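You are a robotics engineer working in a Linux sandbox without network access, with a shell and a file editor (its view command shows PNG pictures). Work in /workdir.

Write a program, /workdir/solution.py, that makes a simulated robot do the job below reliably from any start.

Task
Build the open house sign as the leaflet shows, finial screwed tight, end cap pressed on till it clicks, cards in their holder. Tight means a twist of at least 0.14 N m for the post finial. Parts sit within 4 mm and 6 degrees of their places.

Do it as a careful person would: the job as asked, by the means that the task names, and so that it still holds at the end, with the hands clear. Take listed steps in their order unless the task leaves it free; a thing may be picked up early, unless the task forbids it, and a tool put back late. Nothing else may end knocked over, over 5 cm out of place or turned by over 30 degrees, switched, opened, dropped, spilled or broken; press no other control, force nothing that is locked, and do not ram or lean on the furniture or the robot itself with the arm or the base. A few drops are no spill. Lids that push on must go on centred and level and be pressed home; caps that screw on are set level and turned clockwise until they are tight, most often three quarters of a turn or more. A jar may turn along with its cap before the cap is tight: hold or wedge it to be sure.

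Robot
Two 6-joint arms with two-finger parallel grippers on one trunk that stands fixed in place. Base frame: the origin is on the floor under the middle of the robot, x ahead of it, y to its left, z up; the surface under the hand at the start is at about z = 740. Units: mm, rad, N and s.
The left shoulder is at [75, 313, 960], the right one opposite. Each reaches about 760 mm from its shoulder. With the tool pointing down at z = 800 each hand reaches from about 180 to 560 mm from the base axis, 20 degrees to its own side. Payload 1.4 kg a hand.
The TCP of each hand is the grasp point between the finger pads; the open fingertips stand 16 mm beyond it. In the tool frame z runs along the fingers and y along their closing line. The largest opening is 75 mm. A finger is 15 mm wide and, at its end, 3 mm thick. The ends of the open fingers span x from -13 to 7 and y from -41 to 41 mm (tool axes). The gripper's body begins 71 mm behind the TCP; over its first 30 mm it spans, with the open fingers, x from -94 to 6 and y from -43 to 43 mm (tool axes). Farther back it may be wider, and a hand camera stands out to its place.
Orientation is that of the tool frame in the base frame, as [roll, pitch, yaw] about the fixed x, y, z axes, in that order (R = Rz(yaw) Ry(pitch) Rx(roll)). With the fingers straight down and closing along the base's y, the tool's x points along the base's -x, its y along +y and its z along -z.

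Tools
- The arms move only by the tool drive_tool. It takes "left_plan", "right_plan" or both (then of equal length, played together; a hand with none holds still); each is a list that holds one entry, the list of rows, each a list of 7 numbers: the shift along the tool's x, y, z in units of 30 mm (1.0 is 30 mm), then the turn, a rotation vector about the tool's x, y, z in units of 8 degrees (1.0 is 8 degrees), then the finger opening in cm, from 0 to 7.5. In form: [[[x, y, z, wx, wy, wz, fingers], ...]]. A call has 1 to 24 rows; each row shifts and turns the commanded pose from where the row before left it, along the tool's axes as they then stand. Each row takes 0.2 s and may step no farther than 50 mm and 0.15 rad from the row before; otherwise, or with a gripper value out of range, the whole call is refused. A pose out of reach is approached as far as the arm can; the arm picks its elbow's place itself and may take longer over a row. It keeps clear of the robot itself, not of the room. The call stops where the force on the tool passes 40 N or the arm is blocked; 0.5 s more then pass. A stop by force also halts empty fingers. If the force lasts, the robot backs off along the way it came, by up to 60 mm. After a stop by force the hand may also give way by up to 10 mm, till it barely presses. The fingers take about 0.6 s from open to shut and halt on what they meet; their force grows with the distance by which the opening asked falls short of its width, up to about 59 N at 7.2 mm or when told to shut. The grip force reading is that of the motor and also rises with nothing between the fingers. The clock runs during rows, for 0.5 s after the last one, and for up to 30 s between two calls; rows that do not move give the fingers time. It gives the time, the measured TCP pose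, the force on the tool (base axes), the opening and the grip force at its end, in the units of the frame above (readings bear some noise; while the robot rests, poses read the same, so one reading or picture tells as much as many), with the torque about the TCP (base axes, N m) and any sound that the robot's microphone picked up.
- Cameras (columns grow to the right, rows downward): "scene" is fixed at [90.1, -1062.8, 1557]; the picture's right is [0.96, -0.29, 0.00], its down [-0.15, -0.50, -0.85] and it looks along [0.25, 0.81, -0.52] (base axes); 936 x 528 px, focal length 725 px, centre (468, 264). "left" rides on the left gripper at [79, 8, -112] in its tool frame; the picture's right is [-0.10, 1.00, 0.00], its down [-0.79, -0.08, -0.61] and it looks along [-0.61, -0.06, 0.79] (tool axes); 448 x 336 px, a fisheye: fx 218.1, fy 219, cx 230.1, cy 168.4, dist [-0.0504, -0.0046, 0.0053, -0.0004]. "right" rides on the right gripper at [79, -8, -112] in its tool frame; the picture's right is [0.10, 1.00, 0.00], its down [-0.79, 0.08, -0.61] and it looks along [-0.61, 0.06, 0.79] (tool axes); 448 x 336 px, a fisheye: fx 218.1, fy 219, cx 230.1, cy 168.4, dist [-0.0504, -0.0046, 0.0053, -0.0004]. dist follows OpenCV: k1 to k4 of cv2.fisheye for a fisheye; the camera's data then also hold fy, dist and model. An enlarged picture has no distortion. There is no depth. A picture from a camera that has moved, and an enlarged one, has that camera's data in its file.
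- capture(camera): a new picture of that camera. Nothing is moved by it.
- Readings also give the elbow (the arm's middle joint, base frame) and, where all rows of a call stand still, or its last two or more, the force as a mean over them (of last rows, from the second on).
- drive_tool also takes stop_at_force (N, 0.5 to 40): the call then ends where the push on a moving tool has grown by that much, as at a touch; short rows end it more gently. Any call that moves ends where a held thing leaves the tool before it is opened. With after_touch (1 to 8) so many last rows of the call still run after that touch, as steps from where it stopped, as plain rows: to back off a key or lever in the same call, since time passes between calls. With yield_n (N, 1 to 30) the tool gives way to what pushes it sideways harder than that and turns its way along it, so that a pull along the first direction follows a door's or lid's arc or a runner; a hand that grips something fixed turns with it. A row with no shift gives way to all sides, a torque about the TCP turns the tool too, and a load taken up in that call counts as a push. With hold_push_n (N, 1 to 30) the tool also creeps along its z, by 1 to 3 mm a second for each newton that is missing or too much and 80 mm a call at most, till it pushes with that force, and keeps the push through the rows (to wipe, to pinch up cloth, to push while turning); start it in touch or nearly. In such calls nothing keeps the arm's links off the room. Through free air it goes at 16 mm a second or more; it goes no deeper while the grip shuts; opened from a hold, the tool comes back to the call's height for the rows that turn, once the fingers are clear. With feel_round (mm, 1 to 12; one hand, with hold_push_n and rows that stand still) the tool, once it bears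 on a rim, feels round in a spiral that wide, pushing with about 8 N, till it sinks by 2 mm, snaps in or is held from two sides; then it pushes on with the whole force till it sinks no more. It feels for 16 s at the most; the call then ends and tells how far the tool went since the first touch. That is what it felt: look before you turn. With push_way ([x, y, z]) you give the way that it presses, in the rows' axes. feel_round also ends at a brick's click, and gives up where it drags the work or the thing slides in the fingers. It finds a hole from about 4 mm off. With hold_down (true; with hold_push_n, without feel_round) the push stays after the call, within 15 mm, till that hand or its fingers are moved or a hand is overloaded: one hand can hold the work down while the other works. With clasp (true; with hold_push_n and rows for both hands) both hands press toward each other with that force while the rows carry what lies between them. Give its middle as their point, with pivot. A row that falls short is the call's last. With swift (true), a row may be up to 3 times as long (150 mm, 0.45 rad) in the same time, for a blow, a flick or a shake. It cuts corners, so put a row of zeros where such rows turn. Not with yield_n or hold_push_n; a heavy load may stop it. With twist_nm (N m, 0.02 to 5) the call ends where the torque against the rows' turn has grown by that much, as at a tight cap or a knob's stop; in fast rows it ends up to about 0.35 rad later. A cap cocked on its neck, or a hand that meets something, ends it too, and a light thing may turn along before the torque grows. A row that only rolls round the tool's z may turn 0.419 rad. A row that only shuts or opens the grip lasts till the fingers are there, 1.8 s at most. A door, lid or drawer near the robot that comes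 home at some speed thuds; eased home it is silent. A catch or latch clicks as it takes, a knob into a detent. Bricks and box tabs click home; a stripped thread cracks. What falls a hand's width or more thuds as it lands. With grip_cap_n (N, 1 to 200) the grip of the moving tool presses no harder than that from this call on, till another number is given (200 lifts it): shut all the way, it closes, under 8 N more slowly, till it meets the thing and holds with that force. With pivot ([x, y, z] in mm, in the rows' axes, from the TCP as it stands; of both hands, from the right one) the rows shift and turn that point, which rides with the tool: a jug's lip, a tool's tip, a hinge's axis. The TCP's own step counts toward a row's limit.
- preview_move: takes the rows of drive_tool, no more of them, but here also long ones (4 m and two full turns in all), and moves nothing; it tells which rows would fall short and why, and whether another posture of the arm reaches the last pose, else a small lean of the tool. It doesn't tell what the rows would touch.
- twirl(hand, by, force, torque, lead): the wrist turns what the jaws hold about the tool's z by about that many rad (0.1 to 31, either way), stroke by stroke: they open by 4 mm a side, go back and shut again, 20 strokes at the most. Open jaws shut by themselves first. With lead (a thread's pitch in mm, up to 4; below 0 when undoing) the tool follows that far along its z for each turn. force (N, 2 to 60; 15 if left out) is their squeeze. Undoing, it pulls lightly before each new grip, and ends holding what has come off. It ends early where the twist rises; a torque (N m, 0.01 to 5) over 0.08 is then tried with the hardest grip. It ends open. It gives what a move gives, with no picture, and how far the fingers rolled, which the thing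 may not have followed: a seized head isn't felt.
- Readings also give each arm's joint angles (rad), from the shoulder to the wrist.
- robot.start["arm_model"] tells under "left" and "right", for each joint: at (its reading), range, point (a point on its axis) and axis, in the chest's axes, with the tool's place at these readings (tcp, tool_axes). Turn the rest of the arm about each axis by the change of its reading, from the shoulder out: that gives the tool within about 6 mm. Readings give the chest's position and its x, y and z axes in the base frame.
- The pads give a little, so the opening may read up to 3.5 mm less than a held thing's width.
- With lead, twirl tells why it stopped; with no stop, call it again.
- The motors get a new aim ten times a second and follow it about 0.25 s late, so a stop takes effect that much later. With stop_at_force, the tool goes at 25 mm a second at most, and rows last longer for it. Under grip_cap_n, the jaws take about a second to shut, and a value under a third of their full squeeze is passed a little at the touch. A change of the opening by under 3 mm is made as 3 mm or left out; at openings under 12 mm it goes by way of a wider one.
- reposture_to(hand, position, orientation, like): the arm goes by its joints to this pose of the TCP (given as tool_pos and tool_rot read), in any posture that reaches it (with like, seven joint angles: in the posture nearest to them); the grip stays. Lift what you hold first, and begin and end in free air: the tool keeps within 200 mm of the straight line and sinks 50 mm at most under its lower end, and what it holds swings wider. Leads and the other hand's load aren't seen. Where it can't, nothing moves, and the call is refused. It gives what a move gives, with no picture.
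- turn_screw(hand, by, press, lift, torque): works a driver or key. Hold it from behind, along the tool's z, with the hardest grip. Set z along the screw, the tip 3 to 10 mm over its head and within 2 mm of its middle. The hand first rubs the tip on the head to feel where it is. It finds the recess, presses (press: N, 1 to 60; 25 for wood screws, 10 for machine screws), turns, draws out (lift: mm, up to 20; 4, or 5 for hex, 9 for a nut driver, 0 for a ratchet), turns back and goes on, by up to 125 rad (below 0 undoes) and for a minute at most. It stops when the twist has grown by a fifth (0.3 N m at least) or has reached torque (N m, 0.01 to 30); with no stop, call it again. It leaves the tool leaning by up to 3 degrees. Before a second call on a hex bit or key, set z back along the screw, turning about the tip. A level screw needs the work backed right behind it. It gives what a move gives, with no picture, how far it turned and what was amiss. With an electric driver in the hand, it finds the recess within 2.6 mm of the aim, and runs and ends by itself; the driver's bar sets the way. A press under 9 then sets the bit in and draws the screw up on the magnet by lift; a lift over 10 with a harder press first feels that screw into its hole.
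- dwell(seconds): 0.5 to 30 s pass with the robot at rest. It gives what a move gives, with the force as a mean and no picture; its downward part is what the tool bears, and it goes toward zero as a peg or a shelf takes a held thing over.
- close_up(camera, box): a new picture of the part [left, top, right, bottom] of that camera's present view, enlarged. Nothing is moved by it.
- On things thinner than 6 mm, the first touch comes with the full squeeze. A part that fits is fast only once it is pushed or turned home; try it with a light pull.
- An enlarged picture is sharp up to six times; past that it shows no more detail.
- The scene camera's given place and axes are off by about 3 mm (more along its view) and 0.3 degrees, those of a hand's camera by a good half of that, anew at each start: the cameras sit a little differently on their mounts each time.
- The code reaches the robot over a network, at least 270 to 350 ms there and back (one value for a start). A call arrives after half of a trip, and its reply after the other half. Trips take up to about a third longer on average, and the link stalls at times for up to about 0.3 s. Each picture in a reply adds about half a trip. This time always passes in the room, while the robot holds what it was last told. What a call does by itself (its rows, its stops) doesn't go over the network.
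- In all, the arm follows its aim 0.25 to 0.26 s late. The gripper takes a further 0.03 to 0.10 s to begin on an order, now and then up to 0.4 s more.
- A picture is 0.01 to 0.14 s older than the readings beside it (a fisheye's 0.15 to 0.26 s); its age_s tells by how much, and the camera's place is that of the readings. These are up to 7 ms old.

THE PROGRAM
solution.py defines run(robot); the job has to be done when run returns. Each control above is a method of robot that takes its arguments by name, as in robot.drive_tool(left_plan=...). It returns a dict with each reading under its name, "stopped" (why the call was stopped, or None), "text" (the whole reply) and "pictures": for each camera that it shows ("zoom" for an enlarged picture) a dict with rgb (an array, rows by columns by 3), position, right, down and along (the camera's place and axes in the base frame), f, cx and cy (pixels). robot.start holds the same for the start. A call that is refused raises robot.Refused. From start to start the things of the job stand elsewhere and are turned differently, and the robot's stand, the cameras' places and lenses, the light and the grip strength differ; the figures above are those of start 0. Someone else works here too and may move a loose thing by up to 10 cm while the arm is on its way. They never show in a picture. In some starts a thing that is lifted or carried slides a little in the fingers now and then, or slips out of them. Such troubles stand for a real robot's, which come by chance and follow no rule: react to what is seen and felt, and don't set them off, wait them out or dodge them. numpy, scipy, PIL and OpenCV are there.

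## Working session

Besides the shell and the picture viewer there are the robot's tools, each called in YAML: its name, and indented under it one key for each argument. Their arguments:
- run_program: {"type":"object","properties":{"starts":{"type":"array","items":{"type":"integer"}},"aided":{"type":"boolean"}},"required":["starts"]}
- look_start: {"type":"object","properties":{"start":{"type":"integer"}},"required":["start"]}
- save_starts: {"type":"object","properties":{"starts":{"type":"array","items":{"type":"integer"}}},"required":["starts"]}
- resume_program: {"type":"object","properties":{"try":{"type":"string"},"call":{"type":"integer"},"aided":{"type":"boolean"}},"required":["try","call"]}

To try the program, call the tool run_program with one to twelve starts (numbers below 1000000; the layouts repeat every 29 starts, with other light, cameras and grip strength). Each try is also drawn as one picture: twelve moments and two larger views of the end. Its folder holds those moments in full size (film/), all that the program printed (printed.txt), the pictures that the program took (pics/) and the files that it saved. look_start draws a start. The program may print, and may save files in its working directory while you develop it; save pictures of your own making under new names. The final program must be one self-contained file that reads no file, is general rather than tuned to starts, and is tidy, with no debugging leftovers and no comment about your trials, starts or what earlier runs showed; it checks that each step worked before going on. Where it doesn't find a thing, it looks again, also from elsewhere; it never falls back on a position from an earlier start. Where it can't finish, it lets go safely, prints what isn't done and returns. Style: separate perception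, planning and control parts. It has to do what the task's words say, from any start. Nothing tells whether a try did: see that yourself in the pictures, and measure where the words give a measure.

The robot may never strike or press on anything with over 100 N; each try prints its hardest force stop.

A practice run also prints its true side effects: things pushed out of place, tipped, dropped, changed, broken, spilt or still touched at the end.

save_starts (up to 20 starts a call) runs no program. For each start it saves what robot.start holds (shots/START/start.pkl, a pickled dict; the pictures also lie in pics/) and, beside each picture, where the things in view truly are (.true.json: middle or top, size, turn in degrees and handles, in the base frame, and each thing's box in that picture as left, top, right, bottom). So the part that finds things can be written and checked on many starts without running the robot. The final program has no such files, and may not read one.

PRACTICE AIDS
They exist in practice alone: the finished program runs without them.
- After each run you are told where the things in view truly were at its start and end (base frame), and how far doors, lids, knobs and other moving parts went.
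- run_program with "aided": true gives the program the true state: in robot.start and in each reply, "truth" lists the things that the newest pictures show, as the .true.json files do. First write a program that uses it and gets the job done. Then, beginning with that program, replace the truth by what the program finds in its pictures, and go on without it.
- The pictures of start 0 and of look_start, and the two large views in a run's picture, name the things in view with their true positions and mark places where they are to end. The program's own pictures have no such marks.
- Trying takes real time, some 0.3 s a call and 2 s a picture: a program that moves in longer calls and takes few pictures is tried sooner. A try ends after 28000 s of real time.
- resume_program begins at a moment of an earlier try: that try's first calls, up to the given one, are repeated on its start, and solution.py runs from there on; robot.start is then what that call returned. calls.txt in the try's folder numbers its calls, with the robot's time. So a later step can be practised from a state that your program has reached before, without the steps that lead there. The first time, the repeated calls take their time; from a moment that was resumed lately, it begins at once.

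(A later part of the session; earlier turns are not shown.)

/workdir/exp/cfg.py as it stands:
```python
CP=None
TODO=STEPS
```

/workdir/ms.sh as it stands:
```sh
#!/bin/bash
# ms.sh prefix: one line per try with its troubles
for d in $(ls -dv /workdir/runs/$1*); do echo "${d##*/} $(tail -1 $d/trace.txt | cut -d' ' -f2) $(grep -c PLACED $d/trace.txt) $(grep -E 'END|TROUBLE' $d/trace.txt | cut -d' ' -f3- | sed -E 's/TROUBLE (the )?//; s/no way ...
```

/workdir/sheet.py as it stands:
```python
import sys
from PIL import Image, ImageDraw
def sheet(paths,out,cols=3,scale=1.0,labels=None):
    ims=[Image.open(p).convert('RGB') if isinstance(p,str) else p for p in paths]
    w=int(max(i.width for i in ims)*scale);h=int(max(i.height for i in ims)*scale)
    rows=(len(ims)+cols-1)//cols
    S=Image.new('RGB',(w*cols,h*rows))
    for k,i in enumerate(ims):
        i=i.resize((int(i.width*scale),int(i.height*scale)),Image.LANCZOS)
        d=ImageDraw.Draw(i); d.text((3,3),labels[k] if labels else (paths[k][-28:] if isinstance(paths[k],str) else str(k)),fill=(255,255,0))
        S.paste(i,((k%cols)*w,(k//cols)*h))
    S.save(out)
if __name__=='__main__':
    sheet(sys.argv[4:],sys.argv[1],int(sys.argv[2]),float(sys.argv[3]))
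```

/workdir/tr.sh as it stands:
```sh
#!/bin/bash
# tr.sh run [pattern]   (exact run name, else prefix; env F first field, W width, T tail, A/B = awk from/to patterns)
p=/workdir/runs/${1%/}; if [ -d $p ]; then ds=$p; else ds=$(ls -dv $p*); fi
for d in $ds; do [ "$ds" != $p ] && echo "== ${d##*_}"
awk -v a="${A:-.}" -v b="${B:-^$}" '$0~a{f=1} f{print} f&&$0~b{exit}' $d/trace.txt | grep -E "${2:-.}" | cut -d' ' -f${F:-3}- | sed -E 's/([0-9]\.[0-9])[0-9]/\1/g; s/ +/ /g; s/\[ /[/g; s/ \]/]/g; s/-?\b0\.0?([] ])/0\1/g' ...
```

run_program:
  starts: [15,16,18,19,27,24,26,28,4,7,12,45]
  aided: true

```text
start 15: the program ran to its end; ended at 1869 s after 1242 calls; force stops 0; side effects: none; picture: runs/047_start15/film.png
truly, at the start (base frame, mm): sign post middle [281.0, 187.0, 754.0], turned -95.0 degrees; sign arm middle [340.0, -146.0, 754.0], turned -95.0 degrees; brass locking peg middle [406.0, 198.0, 760.0], turned -159.0 degrees; hanging sign panel middle [598.0, 309.0, 806.0], turned -110.0 degrees; rider strip middle [567.0, 348.0, 764.0], turned -110.0 degrees; card holder middle [421.0, -337.0, 754.0], turned -170.0 degrees; sales card pack middle [356.0, 435.0, 765.0], turned -31.0 degrees; arm end cap middle [513.0, -216.0, 749.0], turned -72.0 degrees; post finial middle [582.0, -268.0, 755.0], turned 122.0 degrees; sign parts rack middle [558.0, 323.0, 749.0], turned -110.0 degrees; sign base middle [470.0, 25.0, 768.0], turned -90.0 degrees
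truly, at the end (base frame, mm): sign post middle [496.0, 109.0, 858.0], turned 90.0 degrees; sign arm middle [498.0, 24.0, 908.0], turned 102.0 degrees; brass locking peg middle [495.0, 133.0, 919.0], turned 178.0 degrees; hanging sign panel middle [497.0, 9.0, 863.0], turned -89.0 degrees; rider strip middle [498.0, 9.0, 929.0], turned 91.0 degrees; card holder middle [432.0, 85.0, 771.0], turned -90.0 degrees; sales card pack middle [432.0, 86.0, 786.0], turned 90.0 degrees; arm end cap middle [500.0, -101.0, 903.0], turned 179.0 degrees; post finial middle [496.0, 108.0, 973.0], turned -172.0 degrees
At the post: the post isn't where it should lie.
At the finial: a move was stopped: stopped in row 6 (right hand): the held thing left the tool; the commanded pose is now the measured one.
At the cards: the rider is another way round than it seemed.

start 16: the program ran to its end; ended at 1743 s after 1267 calls; force stops 0; side effects: none; picture: runs/047_start16/film.png
truly, at the start (base frame, mm): sign post middle [382.0, 73.0, 754.0], turned -99.0 degrees; sign arm middle [322.0, -207.0, 754.0], turned -74.0 degrees; brass locking peg middle [435.0, 275.0, 760.0], turned -133.0 degrees; hanging sign panel middle [603.0, 224.0, 806.0], turned -88.0 degrees; rider strip middle [560.0, 248.0, 764.0], turned -88.0 degrees; card holder middle [712.0, -56.0, 754.0], turned 141.0 degrees; sales card pack middle [464.0, 137.0, 765.0], turned 98.0 degrees; arm end cap middle [563.0, -286.0, 749.0], turned 9.0 degrees; post finial middle [466.0, -344.0, 755.0], turned -70.0 degrees; sign base middle [520.0, -75.0, 768.0], turned -90.0 degrees; sign parts rack middle [561.0, 222.0, 749.0], turned -88.0 degrees
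truly, at the end (base frame, mm): sign post middle [511.0, 8.0, 858.0], turned 85.0 degrees; sign arm middle [506.0, -78.0, 908.0], turned 83.0 degrees; brass locking peg middle [513.0, 31.0, 919.0], turned -32.0 degrees; hanging sign panel middle [447.0, 192.0, 766.0], turned 38.0 degrees; rider strip middle [560.0, 248.0, 764.0], turned -88.0 degrees; card holder middle [712.0, -56.0, 754.0], turned 141.0 degrees; sales card pack middle [479.0, 145.0, 757.0], turned 96.0 degrees; arm end cap middle [563.0, -286.0, 749.0], turned 9.0 degrees; post finial middle [466.0, -344.0, 755.0], turned -70.0 degrees
At the holder: no way is found to bring the holder to its place.
At the holder: no way is found to bring the holder to its place.
At the holder: no way is found to bring the holder to its place.
At the holder: no way is found to bring the holder to its place.
At the peg: a move was stopped: stopped in row 4 (left hand): the held thing left the tool; the commanded pose is now the measured one.
At the peg: a move was stopped: stopped in row 6 (left hand): the held thing left the tool; the commanded pose is now the measured one.
At the panel: the fingers shut to 0 mm on the panel.
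At the arm: the arm is out of its seat, with other parts on it.
At the arm: the arm is out of its seat, with other parts on it.
At the arm: the arm is out of its seat, with other parts on it.
At the panel: the right hand met something.
At the panel: the fingers shut to 0 mm on the panel.
At the panel: the fingers shut to 0 mm on the panel.
At the panel: the fingers shut to 0 mm on the panel.
At the panel: the fingers shut to 0 mm on the panel.
At the panel: the fingers shut to 0 mm on the panel.

start 18: the program ran to its end; ended at 1786 s after 1161 calls; force stops 0; side effects: none; picture: runs/047_start18/film.png
truly, at the start (base frame, mm): sign post middle [393.0, -63.0, 754.0], turned -136.0 degrees; sign arm middle [234.0, -149.0, 754.0], turned -139.0 degrees; brass locking peg middle [417.0, 98.0, 760.0], turned -94.0 degrees; hanging sign panel middle [645.0, 20.0, 806.0], turned -168.0 degrees; rider strip middle [662.0, 66.0, 764.0], turned -168.0 degrees; card holder middle [264.0, -388.0, 754.0], turned -142.0 degrees; sales card pack middle [686.0, -103.0, 765.0], turned 36.0 degrees; arm end cap middle [254.0, -297.0, 749.0], turned 135.0 degrees; post finial middle [448.0, -322.0, 755.0], turned 1.0 degrees; sign base middle [421.0, -173.0, 768.0], turned -135.0 degrees; sign leaflet middle [447.0, -536.0, 873.0], turned -138.0 degrees; sign parts rack middle [636.0, 61.0, 749.0], turned -168.0 degrees
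truly, at the end (base frame, mm): sign post middle [457.0, -114.0, 858.0], turned -118.0 degrees; sign arm middle [415.0, -189.0, 908.0], turned 65.0 degrees; brass locking peg middle [468.0, -93.0, 919.0], turned -86.0 degrees; hanging sign panel middle [408.0, -202.0, 863.0], turned -118.0 degrees; rider strip middle [408.0, -203.0, 929.0], turned -119.0 degrees; card holder middle [389.0, -106.0, 771.0], turned -118.0 degrees; sales card pack middle [389.0, -107.0, 786.0], turned 62.0 degrees; arm end cap middle [355.0, -299.0, 904.0], turned 154.0 degrees; post finial middle [456.0, -115.0, 973.0], turned 159.0 degrees; sign leaflet middle [447.0, -536.0, 873.0], turned -138.0 degrees
At the post: a move was stopped: stopped in row 5 (right hand): the held thing left the tool; the commanded pose is now the measured one.
At the holder: a move was stopped: stopped in row 22 (right hand): the held thing left the tool; the commanded pose is now the measured one.

start 19: the program ran to its end; ended at 1745 s after 1072 calls; force stops 0; side effects: none; picture: runs/047_start19/film.png
truly, at the start (base frame, mm): sign post middle [361.0, 27.0, 754.0], turned -90.0 degrees; sign arm middle [378.0, -223.0, 754.0], turned -86.0 degrees; brass locking peg middle [625.0, 23.0, 760.0], turned 174.0 degrees; hanging sign panel middle [536.0, 116.0, 806.0], turned -94.0 degrees; rider strip middle [496.0, 144.0, 764.0], turned -94.0 degrees; card holder middle [545.0, -406.0, 754.0], turned -9.0 degrees; sales card pack middle [683.0, -59.0, 765.0], turned -50.0 degrees; arm end cap middle [599.0, -487.0, 749.0], turned 51.0 degrees; post finial middle [313.0, -276.0, 755.0], turned 157.0 degrees
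truly, at the end (base frame, mm): sign post middle [520.0, -96.0, 858.0], turned -102.0 degrees; sign arm middle [502.0, -180.0, 908.0], turned 78.0 degrees; hanging sign panel middle [499.0, -195.0, 863.0], turned -102.0 degrees; rider strip middle [499.0, -197.0, 929.0], turned -102.0 degrees; card holder middle [453.0, -106.0, 771.0], turned 78.0 degrees; sales card pack middle [453.0, -106.0, 786.0], turned -103.0 degrees; arm end cap middle [476.0, -302.0, 904.0], turned -13.0 degrees; post finial middle [520.0, -97.0, 973.0], turned 107.0 degrees

start 27: the program ran to its end; ended at 2054 s after 1239 calls; force stops 0; side effects: none; picture: runs/047_start27/film.png
truly, at the start (base frame, mm): sign post middle [276.0, -91.0, 754.0], turned -91.0 degrees; sign arm middle [358.0, -241.0, 754.0], turned -90.0 degrees; brass locking peg middle [523.0, -335.0, 760.0], turned -155.0 degrees; hanging sign panel middle [515.0, 76.0, 806.0], turned -94.0 degrees; rider strip middle [475.0, 105.0, 764.0], turned -94.0 degrees; card holder middle [499.0, -433.0, 754.0], turned -65.0 degrees; sales card pack middle [693.0, 29.0, 765.0], turned 93.0 degrees; arm end cap middle [423.0, -514.0, 749.0], turned -163.0 degrees; post finial middle [358.0, -565.0, 755.0], turned -103.0 degrees; sign base middle [520.0, -175.0, 768.0], turned -90.0 degrees; sign parts rack middle [473.0, 79.0, 749.0], turned -94.0 degrees
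truly, at the end (base frame, mm): sign post middle [524.0, -97.0, 858.0], turned -105.0 degrees; sign arm middle [503.0, -180.0, 908.0], turned 75.0 degrees; brass locking peg middle [486.0, -95.0, 769.0], turned 115.0 degrees; hanging sign panel middle [499.0, -192.0, 863.0], turned -105.0 degrees; rider strip middle [499.0, -196.0, 929.0], turned -105.0 degrees; card holder middle [456.0, -104.0, 771.0], turned -105.0 degrees; sales card pack middle [456.0, -103.0, 786.0], turned 75.0 degrees; arm end cap middle [471.0, -301.0, 903.0], turned 163.0 degrees; post finial middle [524.0, -99.0, 973.0], turned 114.0 degrees
At the holder: the left hand met something.
At the holder: the left hand met something.
At the cards: the cards isn't seen on the sign.

start 24: the program ran to its end; ended at 1449 s after 899 calls; force stops 0; side effects: none; picture: runs/047_start24/film.png
truly, at the start (base frame, mm): sign post middle [248.0, 72.0, 754.0], turned -95.0 degrees; sign arm middle [318.0, -65.0, 754.0], turned -89.0 degrees; brass locking peg middle [353.0, -148.0, 760.0], turned 44.0 degrees; hanging sign panel middle [505.0, 299.0, 806.0], turned -77.0 degrees; rider strip middle [459.0, 315.0, 764.0], turned -77.0 degrees; card holder middle [479.0, -375.0, 754.0], turned 157.0 degrees; sales card pack middle [691.0, 162.0, 765.0], turned 47.0 degrees; arm end cap middle [254.0, -185.0, 749.0], turned 15.0 degrees; post finial middle [469.0, -237.0, 755.0], turned -64.0 degrees; sign parts rack middle [464.0, 290.0, 749.0], turned -77.0 degrees; sign base middle [470.0, -25.0, 768.0], turned -90.0 degrees
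truly, at the end (base frame, mm): sign post middle [495.0, 59.0, 858.0], turned 90.0 degrees; sign arm middle [494.0, -28.0, 908.0], turned 90.0 degrees; brass locking peg middle [496.0, 81.0, 919.0], turned -80.0 degrees; hanging sign panel middle [493.0, -42.0, 863.0], turned -91.0 degrees; rider strip middle [493.0, -46.0, 929.0], turned -91.0 degrees; card holder middle [431.0, 35.0, 771.0], turned -90.0 degrees; sales card pack middle [431.0, 35.0, 786.0], turned -90.0 degrees; arm end cap middle [491.0, -153.0, 904.0], turned 178.0 degrees; post finial middle [495.0, 58.0, 974.0], turned 109.0 degrees; sign parts rack middle [464.0, 290.0, 749.0], turned -77.0 degrees

start 26: the program ran to its end; ended at 2132 s after 1469 calls; force stops 0; side effects: none; picture: runs/047_start26/film.png
truly, at the start (base frame, mm): sign post middle [291.0, 100.0, 754.0], turned -110.0 degrees; sign arm middle [312.0, -214.0, 754.0], turned -96.0 degrees; brass locking peg middle [637.0, 13.0, 760.0], turned -103.0 degrees; hanging sign panel middle [506.0, 190.0, 806.0], turned -107.0 degrees; rider strip middle [473.0, 227.0, 764.0], turned -107.0 degrees; card holder middle [251.0, -251.0, 754.0], turned 85.0 degrees; sales card pack middle [589.0, 109.0, 765.0], turned 105.0 degrees; arm end cap middle [602.0, -299.0, 749.0], turned 66.0 degrees; post finial middle [382.0, -290.0, 755.0], turned -114.0 degrees; sign base middle [470.0, -75.0, 768.0], turned -90.0 degrees; sign parts rack middle [466.0, 202.0, 749.0], turned -107.0 degrees
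truly, at the end (base frame, mm): sign post middle [495.0, 9.0, 858.0], turned 90.0 degrees; sign arm middle [494.0, -77.0, 908.0], turned 90.0 degrees; brass locking peg middle [495.0, 32.0, 919.0], turned 70.0 degrees; hanging sign panel middle [494.0, -91.0, 863.0], turned -91.0 degrees; rider strip middle [494.0, -94.0, 929.0], turned -91.0 degrees; card holder middle [431.0, -15.0, 771.0], turned 90.0 degrees; sales card pack middle [431.0, -15.0, 786.0], turned 90.0 degrees; arm end cap middle [492.0, -202.0, 904.0], turned -1.0 degrees; post finial middle [495.0, 8.0, 973.0], turned -153.0 degrees
At the post: the left hand met something.

start 28: the program ran to its end; ended at 2780 s after 1635 calls; force stops 0; side effects: sales cards is still touched; picture: runs/047_start28/film.png
truly, at the start (base frame, mm): sign post middle [322.0, 52.0, 754.0], turned -69.0 degrees; sign arm middle [286.0, -236.0, 754.0], turned -75.0 degrees; brass locking peg middle [311.0, 280.0, 760.0], turned -112.0 degrees; hanging sign panel middle [499.0, 180.0, 806.0], turned -91.0 degrees; rider strip middle [457.0, 207.0, 764.0], turned -91.0 degrees; card holder middle [374.0, -465.0, 754.0], turned 0.0 degrees; sales card pack middle [564.0, 328.0, 765.0], turned 18.0 degrees; arm end cap middle [483.0, -305.0, 749.0], turned 142.0 degrees; post finial middle [391.0, -329.0, 755.0], turned -149.0 degrees; sign parts rack middle [457.0, 181.0, 749.0], turned -91.0 degrees; sign base middle [470.0, -75.0, 768.0], turned -90.0 degrees
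truly, at the end (base frame, mm): sign post middle [496.0, 9.0, 858.0], turned -90.0 degrees; sign arm middle [496.0, -77.0, 908.0], turned 90.0 degrees; brass locking peg middle [495.0, 32.0, 919.0], turned -149.0 degrees; hanging sign panel middle [497.0, -92.0, 863.0], turned -89.0 degrees; rider strip middle [496.0, -93.0, 929.0], turned -89.0 degrees; card holder middle [432.0, -16.0, 771.0], turned 90.0 degrees; sales card pack middle [432.0, -16.0, 787.0], turned -90.0 degrees; arm end cap middle [497.0, -202.0, 904.0], turned -2.0 degrees; post finial middle [496.0, 7.0, 973.0], turned -154.0 degrees; sign base middle [471.0, -76.0, 768.0], turned -90.0 degrees; sign parts rack middle [456.0, 181.0, 749.0], turned -91.0 degrees; sign leaflet middle [737.0, -253.0, 873.0], turned -99.0 degrees
At the arm: the right hand can't reach that far.
At the rider: the rider doesn't go home.
At the rider: the rider doesn't go home.
SystemExit('time limit')

start 4: the program ran to its end; ended at 1481 s after 1080 calls; force stops 0; side effects: none; picture: runs/047_start4/film.png
truly, at the start (base frame, mm): sign post middle [293.0, 71.0, 754.0], turned -59.0 degrees; sign arm middle [339.0, -243.0, 754.0], turned -96.0 degrees; brass locking peg middle [634.0, -91.0, 760.0], turned -130.0 degrees; hanging sign panel middle [542.0, 219.0, 806.0], turned -82.0 degrees; rider strip middle [497.0, 238.0, 764.0], turned -82.0 degrees; card holder middle [269.0, -182.0, 754.0], turned -110.0 degrees; sales card pack middle [640.0, 17.0, 765.0], turned 137.0 degrees; arm end cap middle [401.0, -251.0, 749.0], turned 6.0 degrees; post finial middle [248.0, -82.0, 755.0], turned 154.0 degrees; sign base middle [470.0, -75.0, 768.0], turned -90.0 degrees; sign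 parts rack middle [501.0, 213.0, 749.0], turned -82.0 degrees
truly, at the end (base frame, mm): sign post middle [495.0, 9.0, 858.0], turned -90.0 degrees; sign arm middle [495.0, -76.0, 908.0], turned 83.0 degrees; brass locking peg middle [494.0, 33.0, 919.0], turned -96.0 degrees; hanging sign panel middle [496.0, -91.0, 863.0], turned -90.0 degrees; rider strip middle [587.0, 204.0, 768.0], turned -83.0 degrees; card holder middle [269.0, -182.0, 754.0], turned -110.0 degrees; sales card pack middle [640.0, 17.0, 765.0], turned 137.0 degrees; arm end cap middle [497.0, -201.0, 904.0], turned 2.0 degrees; post finial middle [248.0, -82.0, 755.0], turned 154.0 degrees
At the rider: the rider isn't where it should lie.
At the rider: no way is found to bring the rider to its place.
At the rider: the rider isn't where it should lie.
At the rider: the rider isn't where it should lie.
At the rider: the rider isn't where it should lie.
At the rider: the rider isn't where it should lie.
At the rider: the rider isn't where it should lie.

start 7: the program ran to its end; ended at 2278 s after 1706 calls; force stops 0; side effects: none; picture: runs/047_start7/film.png
truly, at the start (base frame, mm): sign post middle [290.0, 144.0, 754.0], turned -91.0 degrees; sign arm middle [358.0, -130.0, 754.0], turned -82.0 degrees; brass locking peg middle [296.0, 321.0, 760.0], turned 55.0 degrees; hanging sign panel middle [468.0, 267.0, 806.0], turned -97.0 degrees; rider strip middle [429.0, 298.0, 764.0], turned -97.0 degrees; card holder middle [496.0, -323.0, 754.0], turned 78.0 degrees; sales card pack middle [658.0, 108.0, 765.0], turned 18.0 degrees; arm end cap middle [596.0, -40.0, 749.0], turned 20.0 degrees; post finial middle [609.0, -171.0, 755.0], turned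 164.0 degrees; sign parts rack middle [426.0, 272.0, 749.0], turned -97.0 degrees; sign base middle [470.0, 25.0, 768.0], turned -90.0 degrees
truly, at the end (base frame, mm): sign post middle [495.0, 109.0, 858.0], turned 90.0 degrees; sign arm middle [496.0, 24.0, 908.0], turned 91.0 degrees; brass locking peg middle [495.0, 134.0, 919.0], turned -123.0 degrees; hanging sign panel middle [496.0, 7.0, 863.0], turned -89.0 degrees; rider strip middle [496.0, 6.0, 929.0], turned -90.0 degrees; card holder middle [496.0, -323.0, 754.0], turned 78.0 degrees; sales card pack middle [560.0, 254.0, 765.0], turned -80.0 degrees; arm end cap middle [498.0, -101.0, 903.0], turned 180.0 degrees; post finial middle [502.0, 69.0, 940.0], turned 153.0 degrees
At the finial: the finial isn't seen on the sign.
At the finial: the finial isn't found.
At the finial: the finial isn't found.
At the finial: the finial isn't found.
At the finial: the finial isn't found.
At the finial: the finial isn't found.
At the finial: the finial isn't found.

start 12: the program ran to its end; ended at 1658 s after 995 calls; force stops 0; side effects: none; picture: runs/047_start12/film.png
truly, at the start (base frame, mm): sign post middle [246.0, 60.0, 754.0], turned -90.0 degrees; sign arm middle [377.0, -198.0, 754.0], turned -91.0 degrees; brass locking peg middle [342.0, 227.0, 760.0], turned -164.0 degrees; hanging sign panel middle [616.0, 179.0, 806.0], turned -103.0 degrees; rider strip middle [581.0, 214.0, 764.0], turned -103.0 degrees; card holder middle [549.0, -297.0, 754.0], turned -113.0 degrees; sales card pack middle [449.0, 231.0, 765.0], turned -73.0 degrees; arm end cap middle [246.0, -290.0, 749.0], turned -5.0 degrees; post finial middle [488.0, -407.0, 755.0], turned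 -91.0 degrees; sign parts rack middle [575.0, 188.0, 749.0], turned -103.0 degrees; sign base middle [470.0, -75.0, 768.0], turned -90.0 degrees
truly, at the end (base frame, mm): sign post middle [495.0, 9.0, 858.0], turned -90.0 degrees; sign arm middle [496.0, -76.0, 908.0], turned 90.0 degrees; brass locking peg middle [495.0, 33.0, 919.0], turned 35.0 degrees; hanging sign panel middle [497.0, -89.0, 863.0], turned -90.0 degrees; rider strip middle [496.0, -94.0, 929.0], turned -90.0 degrees; card holder middle [432.0, -15.0, 771.0], turned -90.0 degrees; sales card pack middle [432.0, -16.0, 786.0], turned -90.0 degrees; arm end cap middle [496.0, -201.0, 903.0], turned 180.0 degrees; post finial middle [495.0, 8.0, 973.0], turned -153.0 degrees

start 45: the program ran to its end; ended at 2361 s after 1454 calls; force stops 1, the hardest at 46 N; side effects: none; picture: runs/047_start45/film.png
truly, at the start (base frame, mm): sign post middle [382.0, 73.0, 754.0], turned -99.0 degrees; sign arm middle [322.0, -207.0, 754.0], turned -74.0 degrees; brass locking peg middle [435.0, 275.0, 760.0], turned -133.0 degrees; hanging sign panel middle [603.0, 224.0, 806.0], turned -88.0 degrees; rider strip middle [560.0, 248.0, 764.0], turned -88.0 degrees; card holder middle [712.0, -56.0, 754.0], turned 141.0 degrees; sales card pack middle [464.0, 137.0, 765.0], turned 98.0 degrees; arm end cap middle [563.0, -286.0, 749.0], turned 9.0 degrees; post finial middle [466.0, -344.0, 755.0], turned -70.0 degrees; sign parts rack middle [561.0, 222.0, 749.0], turned -88.0 degrees; sign base middle [520.0, -75.0, 768.0], turned -90.0 degrees
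truly, at the end (base frame, mm): sign post middle [515.0, 7.0, 858.0], turned 87.0 degrees; sign arm middle [508.0, -78.0, 908.0], turned 83.0 degrees; brass locking peg middle [517.0, 31.0, 919.0], turned 26.0 degrees; hanging sign panel middle [507.0, -92.0, 863.0], turned -95.0 degrees; rider strip middle [507.0, -97.0, 929.0], turned -95.0 degrees; card holder middle [450.0, -13.0, 771.0], turned -93.0 degrees; sales card pack middle [451.0, -14.0, 786.0], turned 87.0 degrees; arm end cap middle [499.0, -203.0, 904.0], turned 173.0 degrees; post finial middle [515.0, 6.0, 973.0], turned 125.0 degrees
At the holder: no way is found to bring the holder to its place.
At the holder: no way is found to bring the holder to its place.
At the arm: a move was stopped: stopped in row 6 (right hand): the force on the tool passed its limit at 46 N (the readings are from after the stop); the commanded pose is now the measured one.
At the holder: no way is found to bring the holder to its place.
At the holder: no way is found to bring the holder to its place.
At the base: the base isn't back in its place.
At the base: the base isn't back in its place.
```

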